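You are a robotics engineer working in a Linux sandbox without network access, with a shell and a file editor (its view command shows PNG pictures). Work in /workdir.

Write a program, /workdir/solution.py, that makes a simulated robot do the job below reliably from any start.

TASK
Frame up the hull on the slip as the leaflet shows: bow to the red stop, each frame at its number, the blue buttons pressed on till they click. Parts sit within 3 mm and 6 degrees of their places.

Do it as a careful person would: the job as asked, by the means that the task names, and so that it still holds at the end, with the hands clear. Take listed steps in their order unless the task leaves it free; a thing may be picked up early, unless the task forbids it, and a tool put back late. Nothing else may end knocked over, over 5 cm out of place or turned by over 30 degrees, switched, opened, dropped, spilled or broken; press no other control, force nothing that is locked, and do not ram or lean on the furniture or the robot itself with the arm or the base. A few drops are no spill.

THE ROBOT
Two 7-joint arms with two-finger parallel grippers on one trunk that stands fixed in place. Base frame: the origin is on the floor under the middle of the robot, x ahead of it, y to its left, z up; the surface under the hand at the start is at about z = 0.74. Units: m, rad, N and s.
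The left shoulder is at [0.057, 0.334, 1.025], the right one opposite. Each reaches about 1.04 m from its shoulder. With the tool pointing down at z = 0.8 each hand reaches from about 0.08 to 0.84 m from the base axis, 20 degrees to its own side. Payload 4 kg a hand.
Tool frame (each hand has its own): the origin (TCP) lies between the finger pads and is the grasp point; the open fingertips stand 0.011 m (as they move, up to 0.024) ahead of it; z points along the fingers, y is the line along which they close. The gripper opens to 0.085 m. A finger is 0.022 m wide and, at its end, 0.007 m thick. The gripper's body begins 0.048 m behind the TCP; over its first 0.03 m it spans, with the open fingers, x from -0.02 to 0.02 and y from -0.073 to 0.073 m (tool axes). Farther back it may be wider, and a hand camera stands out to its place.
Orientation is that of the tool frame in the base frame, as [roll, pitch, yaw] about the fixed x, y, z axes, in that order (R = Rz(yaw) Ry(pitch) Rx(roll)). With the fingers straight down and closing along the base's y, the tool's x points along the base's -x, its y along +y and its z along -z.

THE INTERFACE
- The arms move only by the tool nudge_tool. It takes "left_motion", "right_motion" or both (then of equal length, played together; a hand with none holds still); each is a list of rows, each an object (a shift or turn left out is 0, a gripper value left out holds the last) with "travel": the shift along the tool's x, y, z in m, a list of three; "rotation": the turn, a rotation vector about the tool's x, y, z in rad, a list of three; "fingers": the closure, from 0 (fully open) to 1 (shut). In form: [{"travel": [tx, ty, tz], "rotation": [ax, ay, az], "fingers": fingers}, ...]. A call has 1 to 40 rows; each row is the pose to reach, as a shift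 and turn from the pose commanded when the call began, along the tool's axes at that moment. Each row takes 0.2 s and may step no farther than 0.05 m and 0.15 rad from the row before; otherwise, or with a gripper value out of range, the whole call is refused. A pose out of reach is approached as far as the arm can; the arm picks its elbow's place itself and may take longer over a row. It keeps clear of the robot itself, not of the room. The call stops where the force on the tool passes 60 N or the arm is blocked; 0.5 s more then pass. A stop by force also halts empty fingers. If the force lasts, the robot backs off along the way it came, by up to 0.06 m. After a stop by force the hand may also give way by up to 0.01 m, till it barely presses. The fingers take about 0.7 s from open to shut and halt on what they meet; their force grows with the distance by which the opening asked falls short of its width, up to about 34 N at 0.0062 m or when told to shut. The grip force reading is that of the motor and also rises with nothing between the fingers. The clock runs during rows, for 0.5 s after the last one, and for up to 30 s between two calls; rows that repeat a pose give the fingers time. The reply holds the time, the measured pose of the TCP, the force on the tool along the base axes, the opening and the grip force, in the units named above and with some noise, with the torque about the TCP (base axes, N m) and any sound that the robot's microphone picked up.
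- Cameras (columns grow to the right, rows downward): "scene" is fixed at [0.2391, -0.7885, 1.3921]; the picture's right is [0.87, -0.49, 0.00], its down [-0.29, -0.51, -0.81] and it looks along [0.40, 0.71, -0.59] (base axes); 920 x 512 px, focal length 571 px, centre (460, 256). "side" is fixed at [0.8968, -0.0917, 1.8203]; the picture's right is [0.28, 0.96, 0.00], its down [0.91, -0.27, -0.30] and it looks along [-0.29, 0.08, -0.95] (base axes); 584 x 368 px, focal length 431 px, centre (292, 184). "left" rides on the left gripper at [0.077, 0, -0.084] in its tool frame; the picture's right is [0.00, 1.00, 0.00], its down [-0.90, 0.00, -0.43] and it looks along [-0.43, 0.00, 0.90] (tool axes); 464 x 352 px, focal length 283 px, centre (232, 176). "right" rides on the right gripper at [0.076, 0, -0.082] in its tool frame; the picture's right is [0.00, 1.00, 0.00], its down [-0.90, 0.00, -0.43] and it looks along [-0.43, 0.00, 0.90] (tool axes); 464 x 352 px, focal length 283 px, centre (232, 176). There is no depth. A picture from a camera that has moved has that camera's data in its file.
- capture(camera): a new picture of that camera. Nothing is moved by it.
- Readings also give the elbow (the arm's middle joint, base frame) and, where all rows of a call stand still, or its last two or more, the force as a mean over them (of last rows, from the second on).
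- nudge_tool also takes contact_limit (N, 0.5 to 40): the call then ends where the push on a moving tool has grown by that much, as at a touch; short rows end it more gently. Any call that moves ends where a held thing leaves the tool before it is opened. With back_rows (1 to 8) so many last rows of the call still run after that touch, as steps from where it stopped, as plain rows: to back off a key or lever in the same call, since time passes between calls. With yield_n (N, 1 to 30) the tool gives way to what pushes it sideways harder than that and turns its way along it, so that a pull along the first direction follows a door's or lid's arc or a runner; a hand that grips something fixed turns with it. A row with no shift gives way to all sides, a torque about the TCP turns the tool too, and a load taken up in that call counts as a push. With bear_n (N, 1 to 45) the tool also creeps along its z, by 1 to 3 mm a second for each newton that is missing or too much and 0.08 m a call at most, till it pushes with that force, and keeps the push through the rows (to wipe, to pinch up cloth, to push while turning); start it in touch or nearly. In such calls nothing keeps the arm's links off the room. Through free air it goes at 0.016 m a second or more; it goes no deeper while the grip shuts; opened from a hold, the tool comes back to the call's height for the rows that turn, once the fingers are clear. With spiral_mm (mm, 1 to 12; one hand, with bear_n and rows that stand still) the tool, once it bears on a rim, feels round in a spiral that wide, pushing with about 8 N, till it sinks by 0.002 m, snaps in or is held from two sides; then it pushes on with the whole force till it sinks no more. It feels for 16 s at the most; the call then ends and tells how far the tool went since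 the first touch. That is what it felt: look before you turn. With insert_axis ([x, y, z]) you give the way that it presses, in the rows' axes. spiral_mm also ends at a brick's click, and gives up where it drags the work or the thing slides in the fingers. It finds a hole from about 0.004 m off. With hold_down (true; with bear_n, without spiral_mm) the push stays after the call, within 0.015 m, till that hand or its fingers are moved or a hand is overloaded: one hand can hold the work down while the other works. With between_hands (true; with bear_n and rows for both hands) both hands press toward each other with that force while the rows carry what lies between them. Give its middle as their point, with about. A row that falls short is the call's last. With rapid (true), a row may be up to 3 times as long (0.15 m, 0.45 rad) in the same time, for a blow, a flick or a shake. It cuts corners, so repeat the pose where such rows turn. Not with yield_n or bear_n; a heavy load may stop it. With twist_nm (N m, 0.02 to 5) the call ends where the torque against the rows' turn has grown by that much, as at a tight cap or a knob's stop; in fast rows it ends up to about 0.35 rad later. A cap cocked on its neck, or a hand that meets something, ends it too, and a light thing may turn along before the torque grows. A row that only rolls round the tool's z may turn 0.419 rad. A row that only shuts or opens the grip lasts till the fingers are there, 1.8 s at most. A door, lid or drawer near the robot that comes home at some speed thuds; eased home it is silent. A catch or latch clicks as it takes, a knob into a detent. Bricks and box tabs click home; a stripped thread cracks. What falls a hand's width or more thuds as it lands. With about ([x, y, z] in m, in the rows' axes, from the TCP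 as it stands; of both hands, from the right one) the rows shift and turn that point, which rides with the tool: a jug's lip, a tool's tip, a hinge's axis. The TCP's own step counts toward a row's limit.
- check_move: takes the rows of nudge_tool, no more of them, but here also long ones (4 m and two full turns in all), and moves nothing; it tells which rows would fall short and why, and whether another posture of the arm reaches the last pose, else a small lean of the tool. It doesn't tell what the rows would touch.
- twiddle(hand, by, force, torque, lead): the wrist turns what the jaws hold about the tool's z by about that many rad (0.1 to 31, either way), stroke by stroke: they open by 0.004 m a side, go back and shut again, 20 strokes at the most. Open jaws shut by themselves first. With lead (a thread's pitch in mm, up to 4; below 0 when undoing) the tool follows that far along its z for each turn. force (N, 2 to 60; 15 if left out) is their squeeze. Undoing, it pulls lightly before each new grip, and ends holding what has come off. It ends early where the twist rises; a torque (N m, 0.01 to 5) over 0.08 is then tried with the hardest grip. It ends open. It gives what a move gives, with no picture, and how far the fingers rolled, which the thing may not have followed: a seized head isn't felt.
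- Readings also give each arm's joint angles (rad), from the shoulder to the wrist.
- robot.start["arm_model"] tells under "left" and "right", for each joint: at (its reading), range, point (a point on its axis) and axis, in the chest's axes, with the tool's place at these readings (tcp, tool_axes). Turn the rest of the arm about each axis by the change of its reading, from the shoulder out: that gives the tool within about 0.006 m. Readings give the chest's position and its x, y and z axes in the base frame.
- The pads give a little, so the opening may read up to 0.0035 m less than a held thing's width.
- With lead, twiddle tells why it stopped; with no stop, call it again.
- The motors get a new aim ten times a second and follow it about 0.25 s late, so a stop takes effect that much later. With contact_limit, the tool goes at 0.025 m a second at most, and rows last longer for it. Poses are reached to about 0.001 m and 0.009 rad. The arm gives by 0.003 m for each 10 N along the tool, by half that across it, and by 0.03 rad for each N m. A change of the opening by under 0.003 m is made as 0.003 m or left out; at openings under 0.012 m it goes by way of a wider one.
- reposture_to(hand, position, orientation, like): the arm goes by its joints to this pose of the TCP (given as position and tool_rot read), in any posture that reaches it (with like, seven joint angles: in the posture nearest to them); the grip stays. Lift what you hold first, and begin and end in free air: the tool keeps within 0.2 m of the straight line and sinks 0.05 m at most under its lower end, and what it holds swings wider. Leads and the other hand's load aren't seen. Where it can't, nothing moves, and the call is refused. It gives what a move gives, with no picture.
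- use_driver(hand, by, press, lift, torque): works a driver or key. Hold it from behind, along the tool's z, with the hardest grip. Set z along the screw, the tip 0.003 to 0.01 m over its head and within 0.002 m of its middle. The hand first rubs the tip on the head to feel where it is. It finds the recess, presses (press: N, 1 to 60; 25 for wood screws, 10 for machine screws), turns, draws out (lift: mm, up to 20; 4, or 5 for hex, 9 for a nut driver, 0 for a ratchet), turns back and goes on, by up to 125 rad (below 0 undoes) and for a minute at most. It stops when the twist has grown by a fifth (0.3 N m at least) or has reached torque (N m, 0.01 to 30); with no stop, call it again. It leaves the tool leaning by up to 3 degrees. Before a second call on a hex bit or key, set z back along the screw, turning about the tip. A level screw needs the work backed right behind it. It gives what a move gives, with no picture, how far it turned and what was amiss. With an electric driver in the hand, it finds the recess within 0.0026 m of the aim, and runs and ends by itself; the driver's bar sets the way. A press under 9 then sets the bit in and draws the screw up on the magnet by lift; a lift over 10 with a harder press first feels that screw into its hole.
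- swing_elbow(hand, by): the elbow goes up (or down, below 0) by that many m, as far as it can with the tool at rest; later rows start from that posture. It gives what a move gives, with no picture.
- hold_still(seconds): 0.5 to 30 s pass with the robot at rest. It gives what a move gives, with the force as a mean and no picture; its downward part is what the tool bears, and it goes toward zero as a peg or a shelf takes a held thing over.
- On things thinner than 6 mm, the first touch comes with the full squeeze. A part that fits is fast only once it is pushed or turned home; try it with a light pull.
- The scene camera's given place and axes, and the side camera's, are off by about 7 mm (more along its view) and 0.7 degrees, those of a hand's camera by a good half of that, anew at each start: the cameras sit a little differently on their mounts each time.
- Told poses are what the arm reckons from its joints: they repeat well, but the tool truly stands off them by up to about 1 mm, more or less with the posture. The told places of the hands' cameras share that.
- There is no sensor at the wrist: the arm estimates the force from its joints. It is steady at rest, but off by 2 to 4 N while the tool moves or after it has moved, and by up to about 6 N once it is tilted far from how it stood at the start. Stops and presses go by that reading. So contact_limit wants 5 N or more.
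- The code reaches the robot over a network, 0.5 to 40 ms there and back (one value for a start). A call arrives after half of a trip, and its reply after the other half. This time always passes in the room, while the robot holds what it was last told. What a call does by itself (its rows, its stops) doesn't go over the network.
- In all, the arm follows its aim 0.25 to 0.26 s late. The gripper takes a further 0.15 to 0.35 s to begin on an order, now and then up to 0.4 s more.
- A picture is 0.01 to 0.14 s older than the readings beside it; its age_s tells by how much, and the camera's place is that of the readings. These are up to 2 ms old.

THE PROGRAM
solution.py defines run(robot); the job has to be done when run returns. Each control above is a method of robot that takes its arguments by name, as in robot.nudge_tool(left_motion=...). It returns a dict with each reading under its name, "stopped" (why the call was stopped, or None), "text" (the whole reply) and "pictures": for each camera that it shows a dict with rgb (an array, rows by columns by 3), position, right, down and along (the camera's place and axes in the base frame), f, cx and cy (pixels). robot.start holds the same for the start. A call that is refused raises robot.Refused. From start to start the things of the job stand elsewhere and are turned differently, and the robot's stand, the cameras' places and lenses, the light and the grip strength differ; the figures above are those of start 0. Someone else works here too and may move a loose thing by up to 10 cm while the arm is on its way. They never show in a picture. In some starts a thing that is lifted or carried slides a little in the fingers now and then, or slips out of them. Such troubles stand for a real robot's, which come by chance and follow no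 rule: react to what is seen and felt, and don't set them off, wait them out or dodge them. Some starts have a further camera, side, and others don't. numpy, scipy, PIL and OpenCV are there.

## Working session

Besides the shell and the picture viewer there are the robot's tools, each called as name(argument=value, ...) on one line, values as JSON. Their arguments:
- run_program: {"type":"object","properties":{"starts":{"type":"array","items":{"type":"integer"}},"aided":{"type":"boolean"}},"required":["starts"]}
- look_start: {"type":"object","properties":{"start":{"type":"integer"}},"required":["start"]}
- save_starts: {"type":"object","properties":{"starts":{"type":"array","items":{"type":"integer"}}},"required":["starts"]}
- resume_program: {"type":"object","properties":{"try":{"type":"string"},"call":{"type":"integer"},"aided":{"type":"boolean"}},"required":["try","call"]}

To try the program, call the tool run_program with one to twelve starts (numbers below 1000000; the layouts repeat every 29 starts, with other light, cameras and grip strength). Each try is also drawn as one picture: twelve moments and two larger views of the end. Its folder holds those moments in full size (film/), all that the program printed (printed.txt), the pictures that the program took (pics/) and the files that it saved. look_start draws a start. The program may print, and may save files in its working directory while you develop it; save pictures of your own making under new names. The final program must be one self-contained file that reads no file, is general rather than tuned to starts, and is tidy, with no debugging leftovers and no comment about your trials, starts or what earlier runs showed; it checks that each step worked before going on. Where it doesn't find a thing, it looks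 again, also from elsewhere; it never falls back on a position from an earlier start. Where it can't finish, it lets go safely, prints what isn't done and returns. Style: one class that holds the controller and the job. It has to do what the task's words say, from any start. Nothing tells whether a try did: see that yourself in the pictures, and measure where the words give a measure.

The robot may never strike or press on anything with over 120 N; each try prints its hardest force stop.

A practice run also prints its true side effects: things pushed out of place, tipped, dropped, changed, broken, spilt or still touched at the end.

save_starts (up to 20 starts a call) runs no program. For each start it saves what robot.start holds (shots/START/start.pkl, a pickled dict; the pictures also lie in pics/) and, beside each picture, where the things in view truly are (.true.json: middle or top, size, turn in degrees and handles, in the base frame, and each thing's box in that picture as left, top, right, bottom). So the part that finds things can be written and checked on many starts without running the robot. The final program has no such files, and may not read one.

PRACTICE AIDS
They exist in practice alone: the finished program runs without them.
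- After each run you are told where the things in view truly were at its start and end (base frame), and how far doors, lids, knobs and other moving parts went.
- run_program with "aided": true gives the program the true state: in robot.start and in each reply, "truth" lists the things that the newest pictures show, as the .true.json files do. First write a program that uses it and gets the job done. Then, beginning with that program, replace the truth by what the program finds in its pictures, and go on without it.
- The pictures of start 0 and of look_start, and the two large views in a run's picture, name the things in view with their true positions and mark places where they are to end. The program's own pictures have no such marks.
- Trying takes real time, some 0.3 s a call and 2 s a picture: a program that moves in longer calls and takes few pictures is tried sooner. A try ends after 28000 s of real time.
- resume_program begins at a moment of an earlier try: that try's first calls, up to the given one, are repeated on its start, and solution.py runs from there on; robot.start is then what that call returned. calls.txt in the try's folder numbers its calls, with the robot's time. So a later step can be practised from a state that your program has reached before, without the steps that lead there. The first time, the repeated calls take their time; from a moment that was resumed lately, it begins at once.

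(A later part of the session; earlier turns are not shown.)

```bash
cd /workdir; cat src/c_fit.py
```

```text
# ---------------------------------------------------------------- fitting shapes to pictures

def loosen(node, shift, turn):
    """Makes a node's pose T an unknown, with how far it may be off along (mm) and about (degrees) its own axes."""
    node.expected = node.T.copy()
    node.spread = np.r_[np.broadcast_to(shift, 3) * MM, np.broadcast_to(turn, 3) * DEG]
    return node


def back(link):
    """A link of a chain, taken the other way."""
    return inverse(link) if isinstance(link, np.ndarray) else Record(reverse=link)


def link_pose(link):
    if isinstance(link, np.ndarray):
        return link
    return inverse(link.reverse.T) if hasattr(link, "reverse") else link.T


def chain_pose(chain):
    result = np.eye(4)
    for link in chain:
        result = result @ link_pose(link)
    return result


def sighting(view, shape, chain, covers=(), keep=None):
    """A shape in a picture. The chain's links lead from the camera to the shape; covers are
    pairs of a shape and its chain that may hide it; keep picks among its edge points."""
    return Record(view=view, shape=shape, chain=chain, covers=covers, keep=keep, support=0.0, evidence=0.0)


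def project(view, points):
    return view.centre + view.f * points[..., :2] / np.maximum(points[..., 2:], 0.01)


def sample(image, pixels):
    flat = np.asarray(pixels, np.float32).reshape(-1, 2)
    block = np.resize(flat, (len(flat) // 256 + 1, 256, 2))
    values = cv2.remap(image, block, None, cv2.INTER_LINEAR, borderMode=cv2.BORDER_REPLICATE)
    return values.reshape(-1, *image.shape[2:])[:len(flat)].reshape(pixels.shape[:-1] + image.shape[2:])


def visible_edges(seen):
    """The indices of the edge points that the camera sees."""
    shape, view, T = seen.shape, seen.view, chain_pose(seen.chain)
    points = apply(T, shape.points)
    normals = shape.normals @ T[:3, :3].T
    facing = np.einsum("ij,ikj->ik", -unit(points), normals) > 0
    pixels = project(view, points)
    printed = shape.shade != 0
    good = np.where(printed, facing[:, 0], np.where(shape.rim_only, facing[:, 0] != facing[:, 1], facing.any(1)))
    good &= (points[:, 2] > 0.03) & (pixels > 3).all(1) & (pixels < view.size - 4).all(1)
    good &= np.linalg.norm(np.cross(unit(points), shape.tangents @ T[:3, :3].T), axis=1) > 0.2
    if seen.keep is not None:
        good &= seen.keep
    index = np.flatnonzero(good)
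    lifted = points + 0.3 * MM * np.where(printed[:, None], normals[:, 0], normals.sum(1))
    for cover, chain in ((shape, seen.chain), *seen.covers):
        index = index[~blocked(cover, chain_pose(chain), lifted[index], np.zeros(3))]
    return index


def edge_geometry(seen, index, unknowns):
    """Pixels and normals of edge points, and how far they go along the normals with each unknown."""
    T = chain_pose(seen.chain)
    points, tangents = apply(T, seen.shape.points[index]), seen.shape.tangents[index] @ T[:3, :3].T
    depth = points[:, 2:]
    along = unit(tangents[:, :2] - points[:, :2] * tangents[:, 2:] / depth)
    across = np.c_[along[:, 1], -along[:, 0]]
    pull = seen.view.f / depth * np.c_[across, -(across * points[:, :2]).sum(1) / depth[:, 0]]
    jacobian = np.zeros((len(index), 6 * len(unknowns)))
    before = np.eye(4)
    for link in seen.chain:
        after = before @ link_pose(link)
        node, frame, sign = (link.reverse, before, -1) if hasattr(link, "reverse") else (link, after, 1)
        for k, candidate in enumerate(unknowns):
            if candidate is node:
                local = pull @ frame[:3, :3]
                jacobian[:, 6 * k:6 * k + 6] += sign * np.c_[local, np.cross(apply(inverse(frame), points), local)]
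        before = after
    return project(seen.view, points), across, pull, jacobian


STEP = 0.5


def edge_profiles(seen, unknowns, reach):
    """Across each visible edge point: how much each place within reach (pixels) looks like that edge."""
    index = visible_edges(seen)
    if len(index) == 0:
        return None
    shape, view = seen.shape, seen.view
    pixels, across, pull, jacobian = edge_geometry(seen, index, unknowns)
    steps = np.arange(-reach - 2, reach + 2 + STEP / 2, STEP)
    line = pixels[:, None] + steps[:, None] * across[:, None]
    along = across[:, None, ::-1] * (1, -1)
    colours = sum(sample(view.colour, line + k * along) for k in (-1, 0, 1)) / 3
    change = gaussian_filter1d(colours, 1.3, axis=1, order=1) / STEP
    slope = np.linalg.norm(change, axis=2)
    strength = slope / (slope + view.contrast)
    peak = (slope > np.roll(slope, 1, 1)) & (slope >= np.roll(slope, -1, 1))
    curve = np.roll(slope, 1, 1) + np.roll(slope, -1, 1) - 2 * slope
    places = steps + STEP * np.clip((np.roll(slope, 1, 1) - np.roll(slope, -1, 1)) / (2 * curve - 1e-9), -0.5, 0.5)
    peak[:, :3] = peak[:, -3:] = False
    normals = shape.normals[index] @ chain_pose(seen.chain)[:3, :3].T
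    shade = shape.shade[index, None]
    inward = -np.sign((pull * np.where(shade, normals[:, 1], normals.sum(1))).sum(1))[:, None]
    within = np.maximum(*(sample(view.stuff, line + depth * (inward * across)[:, None]) for depth in (1.3, 2.7)))
    within = within[np.arange(len(index)), :, shape.colour[index]]
    match = np.where(peak & (shade * inward * change[..., 0] >= 0), strength * (0.1 + 0.9 * within), 0)
    crowd = np.bincount(shape.edge[index])[shape.edge[index]]
    weight = shape.emphasis[index] / (1 + crowd / 12) * (1 - 0.9 * sample(view.claimed, pixels))
    return Record(seen=seen, index=index, jacobian=jacobian, places=places, match=match, weight=weight,
                  filled=within[:, len(steps) // 2])


def prior_terms(unknowns):
    spread = np.concatenate([node.spread for node in unknowns])
    return np.concatenate([offset(node.expected, node.T) for node in unknowns]), spread


def nudge_unknowns(unknowns, step):
    for k, node in enumerate(unknowns):
        node.T = node.T @ pose(step[6 * k:6 * k + 3], step[6 * k + 3:6 * k + 6])


def stacked_profiles(sightings, unknowns, reach):
    found = [p for p in (edge_profiles(seen, unknowns, reach) for seen in sightings) if p]
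    if not found:
        return None
    return Record(each=found, **{name: np.concatenate([getattr(p, name) for p in found])
                                 for name in ("jacobian", "places", "match", "filled", "weight")})


def search(sightings, unknowns, reach):
    """Moves the unknowns, within their spread, to where most edges find a match."""
    edges = stacked_profiles(sightings, unknowns, reach)
    if edges is None:
        return
    random = np.random.default_rng(0)
    rows = random.permutation(len(edges.weight))[:500]
    jacobian, match, weight = edges.jacobian[rows], edges.match[rows], edges.weight[rows]
    off, spread = prior_terms(unknowns)
    steps = -off + 1.3 * spread * random.normal(size=(3000, len(spread)))
    steps[0] = 0
    for blur in np.geomspace(max(reach / 5, 1.0), 0.7, 5):
        soft = np.zeros_like(match)
        for k in range(-int(2.5 * blur / STEP), int(2.5 * blur / STEP) + 1):
            soft = np.maximum(soft, np.roll(match, k, 1) * np.exp(-0.5 * (k * STEP / blur) ** 2))
        soft[:, [0, -1]] = 0
        columns = np.clip(np.rint(steps @ jacobian.T / STEP).astype(int) + match.shape[1] // 2, 0, match.shape[1] - 1)
        score = soft[np.arange(len(rows)), columns] @ weight / weight.sum()
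        score -= 0.002 * (((off + steps) / spread) ** 2).sum(1)
        best = steps[np.argsort(-score)[:40]]
        scatter = np.linalg.inv(jacobian.T @ jacobian / len(rows) / (0.6 * blur) ** 2 + np.diag(9 / spread ** 2))
        steps = np.vstack([best, np.repeat(best, 40, 0) + random.normal(size=(1600, len(spread))) @ np.linalg.cholesky(scatter).T])
    nudge_unknowns(unknowns, best[0])


def refine(sightings, unknowns, widths=(1.5, 1.0, 0.7, 0.6)):
    """Robust least squares on the nearest matches. Returns the share of edges that agree among those
    that fix the first unknown's place in its weakest direction: a mere line leaves one direction open."""
    for width in widths:
        edges = stacked_profiles(sightings, unknowns, 4)
        if edges is None:
            return 0.0
        off, spread = prior_terms(unknowns)
        step, rows = np.zeros(len(spread)), np.arange(len(edges.weight))
        for _ in range(4):
            miss = edges.places - (edges.jacobian @ step)[:, None]
            closeness = edges.match * np.exp(-0.5 * (miss / width) ** 2)
            nearest = closeness.argmax(1)
            weight = edges.weight * closeness[rows, nearest] / 0.3 ** 2
            information = edges.jacobian.T @ (weight[:, None] * edges.jacobian) + np.diag(spread ** -2.0)
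            step = np.linalg.solve(information, edges.jacobian.T @ (weight * edges.places[rows, nearest]) - off / spread ** 2)
        nudge_unknowns(unknowns, step)
    agree = (edges.match * np.exp(-0.5 * miss ** 2)).max(1) - 0.5 * (1 - edges.filled)
    first = 0
    for one in edges.each:
        part = slice(first, first + len(one.index))
        one.agree, one.miss, first = agree[part], miss[rows, nearest][part], part.stop
        one.seen.support, one.seen.evidence = one.agree @ one.weight, one.weight.sum()
    global LAST; LAST = edges.each  # DEV
    shifts = edges.jacobian[:, :3]
    whole, agreed = (shifts.T @ (weight[:, None] * shifts) for weight in (edges.weight, edges.weight * agree))
    return np.linalg.eigvals(np.linalg.solve(whole + 1e-4 * np.trace(whole) * np.eye(3), agreed)).real.min()


def support(sightings):
    """The share of these sightings' edges that agreed at the last fit; too few edges count for less."""
    return sum(seen.support for seen in sightings) / max(sum(seen.evidence for seen in sightings), 12)


def ramp(values, low, high):
    return np.clip((values - low) / (high - low), 0, 1)


def make_view(picture):
    """A picture, with how much each pixel looks like wood, blue or red plastic, and the green mat."""
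    rgb = np.asarray(picture["rgb"], np.float32)
    logs = np.log(cv2.GaussianBlur(rgb, (0, 0), 0.5) + 8)
    red, blue = logs[..., 0] - logs[..., 1], logs[..., 2] - logs[..., 1]
    dark = 0.8 * ramp(-logs[..., 1], -np.log(72), -np.log(52))
    wood = ramp(red - blue + 0.1 * ramp(rgb[..., 0], 235, 255), 0.08, 0.22) * ramp(red, -0.25, -0.1)
    plastic = ramp(blue - red, 0.18, 0.32) * ramp(blue, 0.05, 0.15)
    stuff = [np.maximum(wood, dark * ramp(red, -0.22, -0.08)), np.maximum(plastic, dark * ramp(blue - red, -0.55, -0.3)),
             ramp(red + blue, 0.1, 0.3), np.ones_like(red)]
    return Record(rgb=rgb, colour=cv2.cvtColor(rgb, cv2.COLOR_RGB2YCrCb) * np.float32([1, 1.5, 1.5]), blue=plastic,
                  stuff=np.dstack(stuff), mat=ramp(-red, 0.1, 0.2) * ramp(-blue, 0.03, 0.1), contrast=5.0,
                  claimed=np.zeros_like(red), hidden=np.zeros(red.shape, np.uint8),
                  f=picture["f"], size=np.array(rgb.shape[1::-1]), centre=np.array([picture["cx"], picture["cy"]]) - 0.5,
                  told=pose_from_axes(picture["position"], picture["right"], picture["down"], picture["along"]))
```

```bash
cd /workdir; cat src/d_find.py
```

```text
# ---------------------------------------------------------------- finding shapes in pictures

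CELL = 2 * MM
SECTORS = 16


def edge_pixels(view):
    """The picture's edge pixels, with their normals and strengths."""
    smooth = cv2.GaussianBlur(view.colour, (0, 0), 0.7)
    dx, dy = (cv2.Sobel(smooth, cv2.CV_32F, *order) for order in ((1, 0), (0, 1)))
    rows, columns = np.nonzero(cv2.Canny(dx.astype(np.int16), dy.astype(np.int16), 16, 32, L2gradient=True))
    xx, xy, yy = (cv2.GaussianBlur((a * b).sum(2), (0, 0), 1.0)[rows, columns] for a, b in ((dx, dx), (dx, dy), (dy, dy)))
    angle = np.arctan2(2 * xy, xx - yy) / 2
    slope = np.sqrt((dx ** 2 + dy ** 2).sum(2))[rows, columns] / 8
    return np.c_[columns, rows].astype(float), np.c_[np.cos(angle), np.sin(angle)], slope / (slope + view.contrast)


def on_level(view, pixels, level):
    """Where the rays of these pixels meet the level plane at that height."""
    camera = inverse(chain_pose(view.chain))
    rays = np.c_[(pixels - view.centre) / view.f, np.ones(len(pixels))] @ camera[:3, :3].T
    return camera[:2, 3] + rays[:, :2] * (level - camera[2, 3]) / np.minimum(rays[:, 2:], -1e-6)


def claim(view, known):
    """Marks the edges of known things in the view, so that they count little for anything else."""
    view.claimed = np.zeros_like(view.claimed)
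    for seen in known:
        pixels, across, _, _ = edge_geometry(seen, visible_edges(seen), [])
        along = across[:, ::-1] * (3, -3)
        strokes = np.rint(np.stack([pixels - along, pixels + along], 1)).astype(np.int32)
        cv2.polylines(view.claimed, strokes, False, 1, 2)


def unexplained(view):
    """The edge pixels that are neither on the hand nor claimed, both ways round."""
    pixels, normals, strength = edge_pixels(view)
    free = (view.claimed + view.hidden)[pixels[:, 1].astype(int), pixels[:, 0].astype(int)] == 0
    return np.tile(pixels[free], (2, 1)), np.vstack([normals[free], -normals[free]]), np.tile(strength[free], 2)


def edge_maps(views, edges, colour, level, corner, size):
    """Over a grid at that level, for each outward direction: the views' mean evidence of a rim of that colour."""
    total, count = np.zeros((SECTORS, *size), np.float32), np.zeros(size, np.float32)
    cells = np.stack([*np.indices(size), np.zeros(size)], -1) * CELL + (*corner, level)
    for view, (pixels, normals, strength) in zip(views, edges):
        inner, outer = (sample(view.stuff, pixels + side * normals)[:, colour] for side in (-1.5, 1.5))
        value = strength * inner * (1 - 0.35 * outer * (colour != ANY))
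        place = on_level(view, pixels, level)
        along = on_level(view, pixels + normals[:, ::-1] * (1, -1), level) - place
        sector = (heading(along.T) - np.pi / 2) * SECTORS / (2 * np.pi)
        cell = np.rint((place - corner) / CELL).astype(int)
        good = (value > 0.1) & (cell >= 0).all(1) & (cell < size).all(1)
        maps = np.zeros_like(total)
        for nearest in (np.floor(sector[good]), np.ceil(sector[good])):
            np.maximum.at(maps, (nearest.astype(int) % SECTORS, *cell[good].T), value[good])
        total += [np.maximum(layer, 0.75 * cv2.dilate(layer, None)) for layer in maps]
        seen_at = project(view, apply(chain_pose(view.chain), cells)).astype(np.float32)
        count += cv2.remap(1 - view.hidden, seen_at, None, cv2.INTER_NEAREST)
    return (250 * total / np.maximum(count, np.maximum(total.max(0), 1))).astype(np.uint16)


def rim_points(shape, rest):
    """Points on the level edges of a shape resting so: place, outward heading and colour."""
    points, normals = apply(rest, shape.points), shape.normals @ rest[:3, :3].T
    level = np.abs(shape.tangents @ rest[2, :3]) < 0.1
    outward = normals.sum(1)
    upper = (outward[:, 2] > 0.3) & ~blocked(shape, rest, points + 0.3 * MM * outward, Z)
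    lower = points[:, 2] < points[:, 2].min() + 0.5 * MM
    good = level & (shape.shade == 0) & (upper | lower & (points[:, 2].max() > points[:, 2].min() + 10 * MM))
    heights = np.round(points[:, 2] / MM)
    good &= [np.sum(good & (heights == height)) > 0.12 * good.sum() for height in heights]
    index = np.flatnonzero(good)
    index = index[np.linspace(0, len(index) - 1, min(len(index), 64)).astype(int)]
    return points[index, :2], heights[index] * MM, heading(outward[index].T), shape.colour[index]


def propose(views, edges, shape, rest, low, high, count):
    """The likeliest poses of a shape that rests so, shifted and turned about the vertical, with its origin in a box."""
    places, heights, headings, colours = rim_points(shape, rest)
    reach, length = np.linalg.norm(places, axis=1).max(), np.ptp(places[:, 0])
    margin = int(reach / CELL) + 2
    size = np.ceil((high - low) / CELL).astype(int)
    maps = {key: edge_maps(views, edges, *key, low - margin * CELL, size + 2 * margin) for key in set(zip(colours, heights))}
    best, best_yaw = np.zeros(size, np.uint16), np.zeros(size)
    half_turn = any(np.allclose((rest @ twin @ inverse(rest))[2, :3], Z) for twin in shape.twins[1:])
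    for yaw in np.arange(0, np.pi if half_turn else 2 * np.pi, min(1.5 * CELL / reach, 0.15)):
        cells = np.rint(places @ pose(turn=yaw * Z)[:2, :2].T / CELL).astype(int) + margin
        sectors = np.rint((headings + yaw) * SECTORS / (2 * np.pi)).astype(int) % SECTORS
        score = np.zeros(size, np.uint16)
        for (i, j), sector, key in zip(cells, sectors, zip(colours, heights)):
            score += maps[key][sector, i:i + size[0], j:j + size[1]]
        along = np.rint(0.7 * length * np.array([np.cos(yaw), np.sin(yaw)]) / CELL).astype(int)
        score -= np.minimum(score, np.maximum(np.roll(score, along, (0, 1)), np.roll(score, -along, (0, 1))) // 3)
        best_yaw[score > best] = yaw
        np.maximum(best, score, out=best)
    found = []
    while len(found) < count and best.max() > 0.15 * 250 * len(places):
        cell = np.array(np.unravel_index(best.argmax(), size))
        found.append(pose((*(low + cell * CELL), 0), best_yaw[tuple(cell)] * Z) @ rest)
        spot = cv2.boxPoints((cell[::-1].tolist(), (10, max(reach / CELL, 10)), -best_yaw[tuple(cell)] / DEG))
        cv2.fillConvexPoly(best, np.rint(spot).astype(np.int32), 0)
    return found


VOXEL = 4 * MM
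BEARINGS = unit(np.array([way for way in itertools.product(range(-2, 3), repeat=3)
                          if way > (0, 0, 0) and np.abs(way).max() == 2]))


def wooden_edges(view):
    """A map that names the wooden edge near each pixel; and of each edge, its strength and the bearings it may have."""
    pixels, normals, strength = unexplained(view)
    value = strength * sample(view.stuff, pixels - 1.5 * normals)[:, WOOD]
    order = np.argsort(value)[np.count_nonzero(value < 0.15):]
    pixels, normals, value = pixels[order], normals[order], value[order]
    names = np.zeros(view.size[::-1], np.float32)
    names[pixels[:, 1].astype(int), pixels[:, 0].astype(int)] = np.arange(len(order)) + 1
    planes = unit(np.c_[normals, ((view.centre - pixels) * normals).sum(1) / view.f])
    bearings = ramp(-np.abs(planes @ chain_pose(view.chain)[:3, :3] @ BEARINGS.T), -0.4, -0.18)
    return cv2.dilate(names, None), np.r_[0, value], np.vstack([0 * bearings[:1], value[:, None] * bearings])


def edge_volume(views, corner, size):
    """Over a block of voxels, for each bearing: how well the views agree on a wooden edge there, from 0 to 6."""
    edges, volume = [wooden_edges(view) for view in views], np.zeros((*size, len(BEARINGS)), np.float32)
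    layer = np.stack([*np.indices(2 * size[:2]), np.zeros(2 * size[:2])], -1)
    for height in range(2 * size[2]):
        places = corner + (layer + height * Z - 0.5) * VOXEL / 2
        pixels = [project(view, apply(chain_pose(view.chain), places)).astype(np.float32) for view in views]
        hits = [cv2.remap(names, at, None, cv2.INTER_NEAREST).astype(int) for (names, _, _), at in zip(edges, pixels)]
        i, j = np.nonzero(sum(value[hit] for (_, value, _), hit in zip(edges, hits)) > 1)
        agreed = sum(bearings[hit[i, j]] for (_, _, bearings), hit in zip(edges, hits))
        np.maximum.at(volume, (i // 2, j // 2, height // 2), agreed)
    volume = np.rint(6 * ramp(volume, 1, 0.6 * max(len(views), 3))).astype(np.uint8)
    volume = np.maximum(volume, maximum_filter(volume, (3, 3, 3, 1)) * 3 // 4)
    return np.ascontiguousarray(volume.transpose(3, 2, 0, 1))


def tumbled(views, shape, low, high, count):
    """The likeliest poses of a shape that may have come to rest anyhow, with its middle in a box."""
    points = shape.points - shape.middle
    index = np.flatnonzero((shape.shade == 0) & (np.abs(points - points.mean(0)).max(1) > 0))
    index = index[np.linspace(0, len(index) - 1, 42).astype(int)]
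    points, tangents = points[index], shape.tangents[index]
    length, width = np.abs(points[:, 0]).max(), np.linalg.norm(points[:, 1:], axis=1).max()
    margin, size = int(shape.radius / VOXEL) + 2, np.ceil((high - low) / VOXEL).astype(int)
    volume = edge_volume(views, low - margin * VOXEL * (X + Y), size + (2 * margin, 2 * margin, 0))
    step, steepest, found = 2 * VOXEL / length, np.arcsin(min((high - low)[2] / 2.4 / length, 1)), []
    angles = np.arange(0, 2 * np.pi, min(2 * VOXEL / width, np.pi / 6))
    pitches = step * np.arange(-(steepest // step), steepest // step + 1)
    for turn in Rotation.from_euler("xyz", list(itertools.product(angles, pitches, np.arange(0, 2 * np.pi, step)))):
        cells = np.rint(turn.apply(points) / VOXEL).astype(int)
        sunk, room = cells[:, 2].min(), size[2] - np.ptp(cells[:, 2])
        if room > 0:
            score = np.zeros((room, *size[:2]), np.uint8)
            bearings = np.abs(turn.apply(tangents) @ BEARINGS.T).argmax(1).tolist()
            for (i, j, k), bearing in zip((cells + (margin, margin, -sunk)).tolist(), bearings):
                score += volume[bearing, k:k + room, i:i + size[0], j:j + size[1]]
            k, i, j = np.unravel_index(score.argmax(), score.shape)
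            found.append((score[k, i, j], low + VOXEL * np.array([i, j, k - sunk]), turn))
    poses, ends = [], points[::6] + shape.middle
    for _, middle, turn in sorted(found, key=lambda one: -int(one[0]))[:3000]:
        T = pose(middle, turn.as_rotvec()) @ pose(-shape.middle)
        alike = (np.abs(apply(T, ends) - apply(known @ twin, ends)).max() < 0.016 for known in poses for twin in shape.twins)
        if len(poses) < count and not any(alike):
            poses.append(T)
    return poses


def hand_mask(view, covers):
    """1 where the camera's own hand hides the scene."""
    mask = np.zeros(view.size[::-1], np.uint8)
    for shape, chain in covers:
        for solid in shape.solids[:-1]:
            corners = apply(chain_pose(chain), solid.corners)
            pixels = project(view, corners[corners[:, 2] > 0.015])
            cv2.fillConvexPoly(mask, cv2.convexHull(np.rint(pixels).astype(np.int32)), 1)
    return cv2.dilate(mask, None, iterations=2)


def blobs(view, colour, level, width):
    """The places of the blobs in a view's map of a colour that are about that wide at that level."""
    mask = ((colour > 0.5) & (view.hidden == 0)).astype(np.uint8)
    _, _, stats, middles = cv2.connectedComponentsWithStats(cv2.morphologyEx(mask, cv2.MORPH_OPEN, np.ones((3, 3))))
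    places = np.c_[on_level(view, middles[1:], level), np.full(len(middles) - 1, level)]
    widths = np.sqrt(stats[1:, cv2.CC_STAT_AREA]) * apply(chain_pose(view.chain), places)[:, 2] / view.f
    return places[(widths > 0.55 * width) & (widths < 1.6 * width)]


def blue_spots(view, level):
    return blobs(view, view.blue, level, 2 * BUTTON_RADIUS * MM)


def darkness_of_end(view, T, height):
    """How squarely the view faces that end of a button, and how much darker its middle is than its rim."""
    face = chain_pose(view.chain) @ T @ pose(height * Z)
    facing = -np.sign(height - BUTTON.middle[2]) * face[:3, 2] @ unit(face[:3, 3])
    ring = np.c_[circle(0, 0, MM), np.zeros(20)]
    ring = ring[ring @ T[2, :3] > -0.3 * MM]
    middle, rim = (np.median(sample(view.rgb, project(view, apply(face, radius * ring)))[:, 2]) for radius in (2, 6))
    return facing, 1 - (middle + 5) / (rim + 5)


GRID_STEP = 4 * MM
GRID = np.stack(np.meshgrid(np.arange(0.1, 1.0, GRID_STEP), np.arange(-0.9, 0.9, GRID_STEP), 0, indexing="ij"), -1)[:, :, 0]


def green_map(views, level):
    """Over the grid at that level: where some view shows the bare mat."""
    green = np.zeros(GRID.shape[:2], np.float32)
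    for view in views:
        pixels = project(view, apply(chain_pose(view.chain), GRID + level * Z)).astype(np.float32)
        green = np.maximum(green, cv2.remap(view.mat * (1 - view.hidden), pixels, None, cv2.INTER_LINEAR))
    return (green > 0.6).astype(np.uint8)


def at_grid(values, points):
    cells = np.clip(np.rint((points - GRID[0, 0]) / GRID_STEP).astype(int)[:, :2], 0, np.array(values.shape) - 1)
    return values[cells[:, 0], cells[:, 1]]


def middle_of_mat(views, level):
    """The middle of the largest green patch, or None."""
    green = cv2.morphologyEx(green_map(views, level), cv2.MORPH_OPEN, np.ones((4, 4)))
    labels = cv2.connectedComponents(cv2.dilate(green, None, iterations=6))[1] * green
    if np.count_nonzero(labels) < 3000:
        return None
    inner = GRID[labels == np.bincount(labels[labels > 0]).argmax()]
    return np.percentile(inner, (0.5, 99.5), axis=0).mean(0) + level * Z
```

```bash
cd /workdir; cat src/e_kin.py src/f_plan.py; sed -n 1,260p src/g_robot.py
```

```text
# ---------------------------------------------------------------- the arms' reach

HAND_LENGTH = 0.31


def arm_model(start, hand):
    model = start["arm_model"][hand]
    chest = pose_from_axes(start["chest position"], *np.array(start["chest axes"], float))
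    tool = pose_from_axes(model["tcp"], *np.array(model["tool_axes"], float))
    return Record(at=np.array(model["at"]), range=np.array(model["range"]), tool=chest @ tool,
                  points=apply(chest, model["point"]), axes=unit(np.array(model["axis"]) @ chest[:3, :3].T))


def forward(arm, joints):
    """The tool's pose at these joint angles, its Jacobian, and a point on each joint's axis."""
    T, points, axes = np.eye(4), np.zeros((7, 3)), np.zeros((7, 3))
    for k in range(7):
        points[k], axes[k] = apply(T, arm.points[k]), T[:3, :3] @ arm.axes[k]
        T = T @ turned(arm.axes[k] * (joints[k] - arm.at[k]), arm.points[k])
    T = T @ arm.tool
    return T, np.vstack([np.cross(axes, T[:3, 3] - points).T, axes.T]), points


def posture(arm, target):
    """Joint angles for a tool pose, with the elbow up and room left in every joint. None if there are none."""
    wrist = apply(target, -HAND_LENGTH * Z) - arm.points[1]
    if not 0.29 < np.linalg.norm(wrist) < 0.716:
        return None
    joints = np.array([-heading(wrist), 0.5, 0, 1.5, 0, 1.1, 0])
    joints[6] = (joints[0] * -1 - heading(target[:, 0]) + np.pi) % (2 * np.pi) - np.pi
    for _ in range(25):
        T, jacobian, _ = forward(arm, joints)
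        error = np.r_[target[:3, 3] - T[:3, 3], 0.3 * turn_of(target @ inverse(T)), -0.1 * joints[2]]
        if np.abs(error).max() < 0.002:
            if joints[5] < 0:
                joints[4:] = joints[4] + np.pi, -joints[5], joints[6] + np.pi
            joints = (joints + np.pi) % (2 * np.pi) - np.pi
            room = np.ptp(arm.range, axis=1) / 2 - np.abs(joints - arm.range.mean(1))
            return joints if room.min() > 0.13 and joints[5] > 0.2 else None
        system = np.vstack([jacobian * np.c_[[1, 1, 1, 0.3, 0.3, 0.3]], 0.1 * np.eye(7)[2]])
        step = system.T @ np.linalg.solve(system @ system.T + 1e-4 * np.eye(7), error)
        joints += step * min(1, 0.6 / np.abs(step).max())
    return None


def arm_line(arm, joints):
    """Points along the middle of the arm, from the shoulder to the gripper's body."""
    tool, _, points = forward(arm, joints)
    corners = [points[1], points[3], points[5], apply(tool, -0.16 * Z)]
    return np.vstack([np.linspace(a, b, 10) for a, b in zip(corners, corners[1:])])


def apart(line, other):
    return np.linalg.norm(line[:, None] - other, axis=2).min()


def between(start, end, shift=0.04, turn=0.12):
    """Poses on the straight way from start (left out) to end, no farther apart than these steps."""
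    step = offset(start, end)
    count = int(np.ceil(max(np.linalg.norm(step[:3]) / shift, np.linalg.norm(step[3:]) / turn, 1e-6)))
    return [start @ pose(step[:3] * k / count, step[3:] * k / count) for k in range(1, count + 1)]


def swing(start, end):
    """Postures on the way from one (left out) to another, with the joints turning evenly."""
    return np.linspace(start, end, int(np.abs((end - start) * (3, 3, 2, 2, 1, 1, 1)).max() / 0.15) + 2)[1:]

# ---------------------------------------------------------------- the parts and the ways to hold them

def pinch(spot, closing, toward, tilt, width, opening, cost=0.0, beyond=6):
    """A grasp in a part's axes: the pads come in that way, leaning about the closing line, till they reach the spot."""
    along = pose(turn=tilt * DEG * closing)[:3, :3] @ toward
    across = np.cross(closing, along)
    deepest = (PAD * MM @ [across @ toward, along @ toward]).max()
    tip = np.array(spot) * MM + beyond * MM * (along - (along @ toward) * toward) - deepest * toward
    return Record(T=pose_from_axes(tip - fingertip(width * MM) * along, across, closing, along),
                  width=width * MM, opening=opening * MM, cost=cost)


def from_above(spots, closing, width, opening):
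    return [pinch(spot, side * closing, -Z, tilt, width, opening, abs(spot[0]) / 50 + (spot[2] - spots[0][2]) / 5)
            for spot in spots for side in (1, -1) for tilt in range(-36, 37, 12)]


def by_edges(shape, places):
    """Grasps across a plate that lies on a face or is propped up at a slant."""
    plate, found = shape.solids[0], []
    rim = np.vstack([edge[0] for edge in prism_edges(plate, MM)]) / MM
    for x, face, roll in itertools.product(places, (1, -1), range(-36, 37, 12)):
        _, closing, toward = (plate.axes @ pose(turn=roll * DEG * X))[:3, :3].T * np.c_[[1, 1, face]]
        strip = rim[np.abs(rim[:, 0] - x) < 9]
        across, width = strip @ closing, np.ptp(strip @ closing)
        spot = x * X + (across.min() + width / 2) * closing + ((strip @ toward).max() + 0.3) * toward
        found += [pinch(spot, side * closing, toward, tilt, width, width + 9, abs(x) / 100 + abs(roll) / 30)
                  for side in (1, -1) for tilt in (0, -20, 20) if width < 76]
    return found


def by_faces(shape):
    """Grasps all round the rim of a plate that leans on something."""
    plate, found = shape.solids[0], []
    corners = cv2.convexHull(np.float32(plate.outline / MM))[:, 0]
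    normal, middle = plate.axes[:3, 2], (plate.low + plate.high) / 2 / MM
    for start, end in zip(corners, np.roll(corners, -1, axis=0)):
        inward = np.cross(normal, apply(plate.axes, [*unit(end - start), 0]))
        count = int(np.linalg.norm(end - start) / 30 + 0.6)
        for place in np.linspace(start, end, 2 * count + 1)[1::2]:
            spot = apply(plate.axes, [*place, middle]) + 12 * inward
            found += [pinch(spot, side * normal, inward, tilt, PLY, 16, 1) for side in (1, -1) for tilt in (0, -35, 35)]
    return [grasp for grasp in found if not clash(hand_bodies(grasp.T, grasp.opening)[:1], [(shape, np.eye(4))], MM)]


def button_grasps():
    """By its side, deep or shallow and at a slant from either end; and by its two ends."""
    width, middle = 2 * BUTTON_RADIUS, BUTTON_HEIGHT / 2
    slants = [(0, 3.5), (0, -1.5), (12, 3.5), (24, 4), (24, -1.5), (36, 4.5), (48, 5), (60, 5)]
    by_side = [pinch((0, 0, middle - end * depth), Y, -end * Z, side * tilt, width, 29, (depth < 0) * 0.7, 3)
               for end in (1, -1) for tilt, depth in slants for side in (1, -1)[:1 + (tilt > 0)]]
    by_ends = [pinch((0, 0.6, middle), side * Z, -Y, tilt, BUTTON_HEIGHT, 25, 0, 4) for side in (1, -1) for tilt in (0, -22, 22)]
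    return by_side + by_ends


def make_part(name, kind, shape, seat, depth, grasps, across=()):
    """Seat is its pose in the hull, depth how far it travels down into it. The grasps can seat it; a plate
    that has fallen is taken across at those places or by its rim. T is its pose in its holder's axes."""
    rescues = by_edges(shape, across) + by_faces(shape) if across else []
    return Record(name=name, kind=kind, shape=shape, seat=seat, depth=depth * MM, grasps=grasps, rescues=rescues,
                  T=None, holder=None, near=None, grasp=None, taken_from=None, seated=False, tried=[])


def kit():
    """The parts in the leaflet's order."""
    def at(x, y, z, yaw=0):
        return pose(np.array([x, y, z]) * MM, yaw * DEG * Z)

    grasps = from_above([(x, 0, 32) for x in (0, -45, 45, -90, 90)], Y, PLY, 22)
    parts = [make_part("keel", "keel", KEEL, at(0.1, 0, 0), 10, grasps, (-95, -57, 57, 95))]
    for k, x in enumerate(STATIONS):
        seat, grasps = at(x, 0, KEEL_TOP - FRAME_HEIGHT, 90), from_above([(18, 0, 30)], Y, PLY, 20)
        parts.append(make_part(f"frame {k + 1}", "frame", FRAMES[k], seat, FRAME_HEIGHT, grasps, (-15, 0)))
    for name, y in (("port stringer", NOTCH), ("starboard stringer", -NOTCH)):
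        seat = at(-19, y, KEEL_TOP - STRINGER_HEIGHT)
        grasps = from_above([(x, 0, z) for x in (0, 38, 76) for z in (4, 8.5)], Y, PLY, 18)
        parts.append(make_part(name, "stringer", STRINGER, seat, STRINGER_HEIGHT, grasps, (0, 40, 80)))
    for name, shape, x, hatch, across in (("aft deck", AFT_DECK, -81, 40, -75), ("fore deck", FORE_DECK, 84, 26, 20)):
        grasps = from_above([(0, 0, 7)], Y, 28, 44) + from_above([(0, 0, 7)], X, hatch, hatch + 16)
        parts.append(make_part(name, name, shape, at(x, 0, KEEL_TOP), 13, grasps, [across]))
    for name, x in (("aft button", PEGS[0]), ("fore button", PEGS[-1])):
        parts.append(make_part(name, "button", BUTTON, at(x, 0, KEEL_TOP + PLY), 9, button_grasps()))
    return parts


def resting(shape, turn, level):
    """The pose of a shape that is turned so and rests on that level, with its middle over the origin."""
    T = pose(turn=turn) @ pose(-shape.middle)
    return raised(T, level - lowest([(shape, T)]))


def strain(joints):
    """How awkward a posture is: the arm stretched, or the wrist near the end of its turn."""
    return 3 * max(0, 0.9 - joints[3]) + 2 * max(0, abs(joints[6]) - 2.3) + 2 * max(0, abs(joints[5]) - 1.7)


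def vantage(target, azimuth, slant, distance):
    """The pose of a camera that looks at the target from that side, so far off the vertical, over its fingers."""
    along = -pose(turn=azimuth * DEG * Z)[:3, :3] @ [np.sin(slant * DEG), 0, np.cos(slant * DEG)]
    down = unit(Z - along[2] * along)
    return pose_from_axes(target - distance * along, np.cross(down, along), down, along)


def upright_tool(at, azimuth):
    """The tool pointing down, with its camera on that side."""
    return pose(at, azimuth * DEG * Z) @ pose(turn=np.pi * X)


def backed_off(tool, height):
    """The tool's pose drawn back to that height over itself, as steeply as what is between its fingers allows."""
    way = Z - tool[2, 1] * tool[:3, 1]
    return pose(way * height / way[2]) @ tool

# ---------------------------------------------------------------- the robot and its job

OPEN = 0.085
CLEARANCE = 0.135
HOVER = 0.02
RELEASE = 7 * MM
SEEN = 0.38
SURE = 0.5
RISKY = 1.5
TRIES = 14
TRACE = False  # DEV


def other(hand):
    return "right" if hand == "left" else "left"


def side_of(hand):
    return 1 if hand == "left" else -1


def distinct(things):
    return list({id(thing): thing for thing in things}.values())


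def matching(holds, others):
    """The pairs of holds that have the same hand in the same grasp."""
    return [(a, b) for a in holds for b in others if a.hand == b.hand and a.grasp is b.grasp]


class Shipwright:
    """Moves the arms, keeps track of the parts and builds the hull.

    A step that goes wrong raises RuntimeError; the job then clears the hands, looks again and goes on.
    """

    def __init__(self, robot):
        self.robot = robot
        self.reading = robot.start
        self.arms = {hand: arm_model(robot.start, hand) for hand in HANDS}
        self.mounts = {hand: Record(T=inverse(self.tool(hand)) @ make_view(robot.start["pictures"][hand]).told)
                       for hand in HANDS}
        self.parts = kit()
        self.keel = self.parts[0]
        self.slip = Record(name="slip", shape=SLIP, T=None, holder=None)
        self.mat = Record(name="mat", shape=MAT, T=pose((0.5, 0, 0.74 + MAT_THICKNESS * MM)), holder=None)
        self.bare = np.zeros(GRID.shape[:2], np.uint8)
        self.doubtful = []
        self.clicks = 0

    # ------------------------------------------------------------ what is where

    def tool(self, hand):
        turn = Rotation.from_euler("xyz", self.reading[hand + "_tool_rot"])
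        return pose(self.reading[hand + "_position"], turn.as_rotvec())

    def gap(self, hand):
        return float(np.clip(self.reading[hand + "_finger_gap"], 0, OPEN))

    def joints(self, hand):
        return np.array(self.reading[hand + "_joint angles"])

    @property
    def level(self):
        return self.mat.T[2, 3]

    def things(self):
        return [thing for thing in (self.mat, self.slip, *self.parts) if thing.T is not None]

    def hull(self):
        return [self.slip, *(part for part in self.parts if part.holder in ("slip", "keel"))]

    def held(self, hand):
        return [part for part in self.parts if part.holder == hand]

    def carriers(self, holder):
        """The things under a part, from the table up."""
        return {"slip": [self.slip], "keel": [self.slip, self.keel]}.get(holder, [])

    def holder_pose(self, holder):
        return self.tool(holder) if holder in HANDS else chain_pose(self.carriers(holder))

    def where(self, thing):
        return self.holder_pose(thing.holder) @ thing.T

    def middle(self, thing):
        return apply(self.where(thing), thing.shape.middle)

    def give(self, part, holder):
        part.T, part.holder = inverse(self.holder_pose(holder)) @ self.where(part), holder

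    def forget(self, part):
        if part.T is not None:
            part.near = self.middle(part)
        part.T = part.holder = None

    def lose(self, part, why):
        self.forget(part)
        raise RuntimeError(why)

    def goal(self, part):
        """Where the part is to go: the keel into the groove, all else onto the keel as it stands."""
        return self.slip.T @ part.seat if part is self.keel else self.where(self.keel) @ part.seat

    def obstacles(self, but=None):
        """The things at rest on the mat and the table, and the space behind the mat where the leaflet leans."""
        things = [thing for thing in self.things()[1:] if thing is not but and thing.holder not in HANDS]
        return [(thing.shape, self.where(thing)) for thing in things] + [(BACKDROP, self.mat.T @ pose(MAT_HALF[0] * MM * X))]

    def on_mat(self, points, margin):
        return (np.abs(apply(inverse(self.mat.T), points)[:, :2]) < MAT_HALF * MM + margin).all(1)

    def carried(self, hand, tool):
        return hand_bodies(tool, self.gap(hand)) + [(part.shape, tool @ part.T) for part in self.held(hand)]

    def aloft(self, tool, bodies):
        """The tool's pose raised till these bodies clear all on the table."""
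        return raised(tool, max(0, self.level + CLEARANCE - lowest(bodies)))

    # ------------------------------------------------------------ moving

    def call(self, control, **arguments):
        """Runs a control, counts the clicks, notices a part that has left the fingers, and tells whether it was stopped."""
        self.reading = getattr(self.robot, control)(**arguments)
        note(control, self.reading["stopped"], self.reading.get("heard", ""))  # DEV
        self.clicks += "snap" in str(self.reading.get("heard"))
        for hand in HANDS:
            for part in self.held(hand):
                if self.gap(hand) < 0.7 * part.grasp.width - 1.8 * MM:
                    self.forget(part)
                    self.fingers(hand, self.gap(hand) + 0.012)
                    raise RuntimeError("it slipped out of the fingers")
        return bool(self.reading["stopped"])

    def follow(self, hand, waypoints, **options):
        steps = [offset(self.tool(hand), waypoint) for waypoint in (*waypoints, waypoints[-1])]
        rows = [{"travel": list(step[:3]), "rotation": list(step[3:])} for step in steps]
        return self.call("nudge_tool", **{hand + "_motion": rows}, **options)

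    def move(self, hand, target, guard=None, step=0.04):
        """Moves straight to the target. With a guard (N) it ends at a touch."""
        start = self.tool(hand)
        way = between(start, target, max(step, np.linalg.norm((target - start)[:3, 3]) / 38))
        return self.follow(hand, way, **({"contact_limit": guard} if guard else {}))

    def settle(self, hand, target):
        """Moves as near to the target as the arm's steps allow."""
        for _ in range(3):
            shift, turn = (target - self.tool(hand))[:3, 3], offset(self.tool(hand), target)[3:]
            if np.linalg.norm(shift[:2]) < 0.55 * MM and abs(shift[2]) < 1.5 * MM and np.abs(turn).max() < 0.006:
                return
            if self.move(hand, target):
                raise RuntimeError("the arm was stopped")

    def fingers(self, hand, gap):
        if abs(gap - self.gap(hand)) > 1 * MM:
            self.call("nudge_tool", **{hand + "_motion": [{"fingers": float(1 - gap / OPEN)}] * 2})

    def rise(self, hand):
        tool = self.tool(hand)
        above = self.aloft(tool, self.carried(hand, tool))
        if above[2, 3] > tool[2, 3] + 5 * MM and self.move(hand, above, step=0.025):
            raise RuntimeError("the arm was stopped on its way up")

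    def is_free(self, hand, joints):
        """Whether the arm, its hand and its load are clear of everything in this posture."""
        bodies, second = self.carried(hand, forward(self.arms[hand], joints)[0]), other(hand)
        return (lowest(bodies) > self.level + 0.05
                and apart(arm_line(self.arms[hand], joints), arm_line(self.arms[second], self.joints(second))) > 0.125
                and not clash(bodies, self.obstacles() + self.carried(second, self.tool(second)), 12 * MM))

    def route(self, hand, target):
        """Poses with postures that lead to the target by free swings of the joints, or None."""
        detours = [[]]
        for back_by, up in ((0.08, 0.03), (0.0, 0.08), (0.16, 0.08), (-0.08, 0.08)):
            ends = [pose([-back_by, 0, up]) @ end for end in (self.tool(hand), target)]
            detours += [ends[:1], ends[1:], ends]
        for detour in detours:
            stops = [(tool, posture(self.arms[hand], tool)) for tool in (*detour, target)]
            corners = [self.joints(hand), *(joints for _, joints in stops)]
            if all(joints is not None for joints in corners):
                if all(self.is_free(hand, joints) for a, b in zip(corners, corners[1:]) for joints in swing(a, b)):
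                    return stops
        return None

    def travel(self, hand, target):
        """Takes the hand up and over to a pose in free air."""
        self.rise(hand)
        stops = self.route(hand, target)
        if stops is None:
            raise RuntimeError(f"the {hand} arm has no free way")
        for tool, joints in stops:
            self.swing_to(hand, tool, joints)

    def swing_to(self, hand, tool, joints, splits=3):
        """Swings the joints to this posture; a swing that is refused is made in halves."""
        angles = Rotation.from_matrix(tool[:3, :3]).as_euler("xyz")
        try:
            if self.call("reposture_to", hand=hand, position=list(tool[:3, 3]), orientation=list(angles), like=list(joints)):
                raise RuntimeError(f"the {hand} arm was stopped on its way")
        except self.robot.Refused:
            if not splits:
                raise
            note("split", splits)  # DEV
            halfway = (self.joints(hand) + joints) / 2
            self.swing_to(hand, forward(self.arms[hand], halfway)[0], halfway, splits - 1)
            self.swing_to(hand, tool, joints, splits - 1)

    def can_travel(self, hand, tool):
        joints = posture(self.arms[hand], tool)
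        return joints is not None and self.is_free(hand, joints) and self.route(hand, tool) is not None

    def park(self, hand):
        spot = upright_tool([0.36, side_of(hand) * 0.56, self.level + 0.27], 0)
        if np.linalg.norm(self.tool(hand)[:3, 3] - spot[:3, 3]) > 0.02:
            self.travel(hand, spot)

    def within_reach(self, hand, tool):
        """The tool's pose, shifted along the table as little as the arm needs."""
        outward = unit((tool[:3, 3] - self.arms[hand].points[1]) * (1, 1, 0))
        for shift in sorted(np.arange(-0.3, 0.2, 0.02), key=abs):
            if posture(self.arms[hand], pose(shift * outward) @ tool) is not None:
                return pose(shift * outward) @ tool
        return tool

    # ------------------------------------------------------------ seeing

    def look(self, hand):
        view = make_view(self.robot.capture(camera=hand)["pictures"][hand])
        view.hand, view.tool, view.other_tool = hand, Record(T=self.tool(hand)), self.tool(other(hand))
        view.chain = [back(self.mounts[hand]), back(view.tool)]
        view.gripper = gripper_shape(round(self.gap(hand), 4))
        view.covers = [(view.gripper, view.chain[:1])]
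        view.covers += [(shape, view.chain + [T]) for shape, T in hand_bodies(view.other_tool, self.gap(other(hand)))]
        view.hidden = hand_mask(view, view.covers[:1])
        return view

    def look_from(self, hand, tools, gap=OPEN):
        """Pictures from those of the poses that the arm can get to, as they are asked for."""
        self.park(other(hand))
        for tool in tools:
            self.rise(hand)
            if self.can_travel(hand, tool):
                self.travel(hand, tool)
                self.fingers(hand, gap)
                self.call("hold_still", seconds=0.5)
                yield self.look(hand)

    def chain(self, view, thing):
        if thing.holder == view.hand:
            return [view.chain[0], thing]
        return view.chain + ([view.other_tool] if thing.holder in HANDS else self.carriers(thing.holder)) + [thing]

    def sightings(self, views, things):
        def covers(view, thing):
            return view.covers + [(cover.shape, self.chain(view, cover)) for cover in self.things() if cover is not thing]

        return [sighting(view, thing.shape, self.chain(view, thing), covers(view, thing)) for view in views for thing in things]
```

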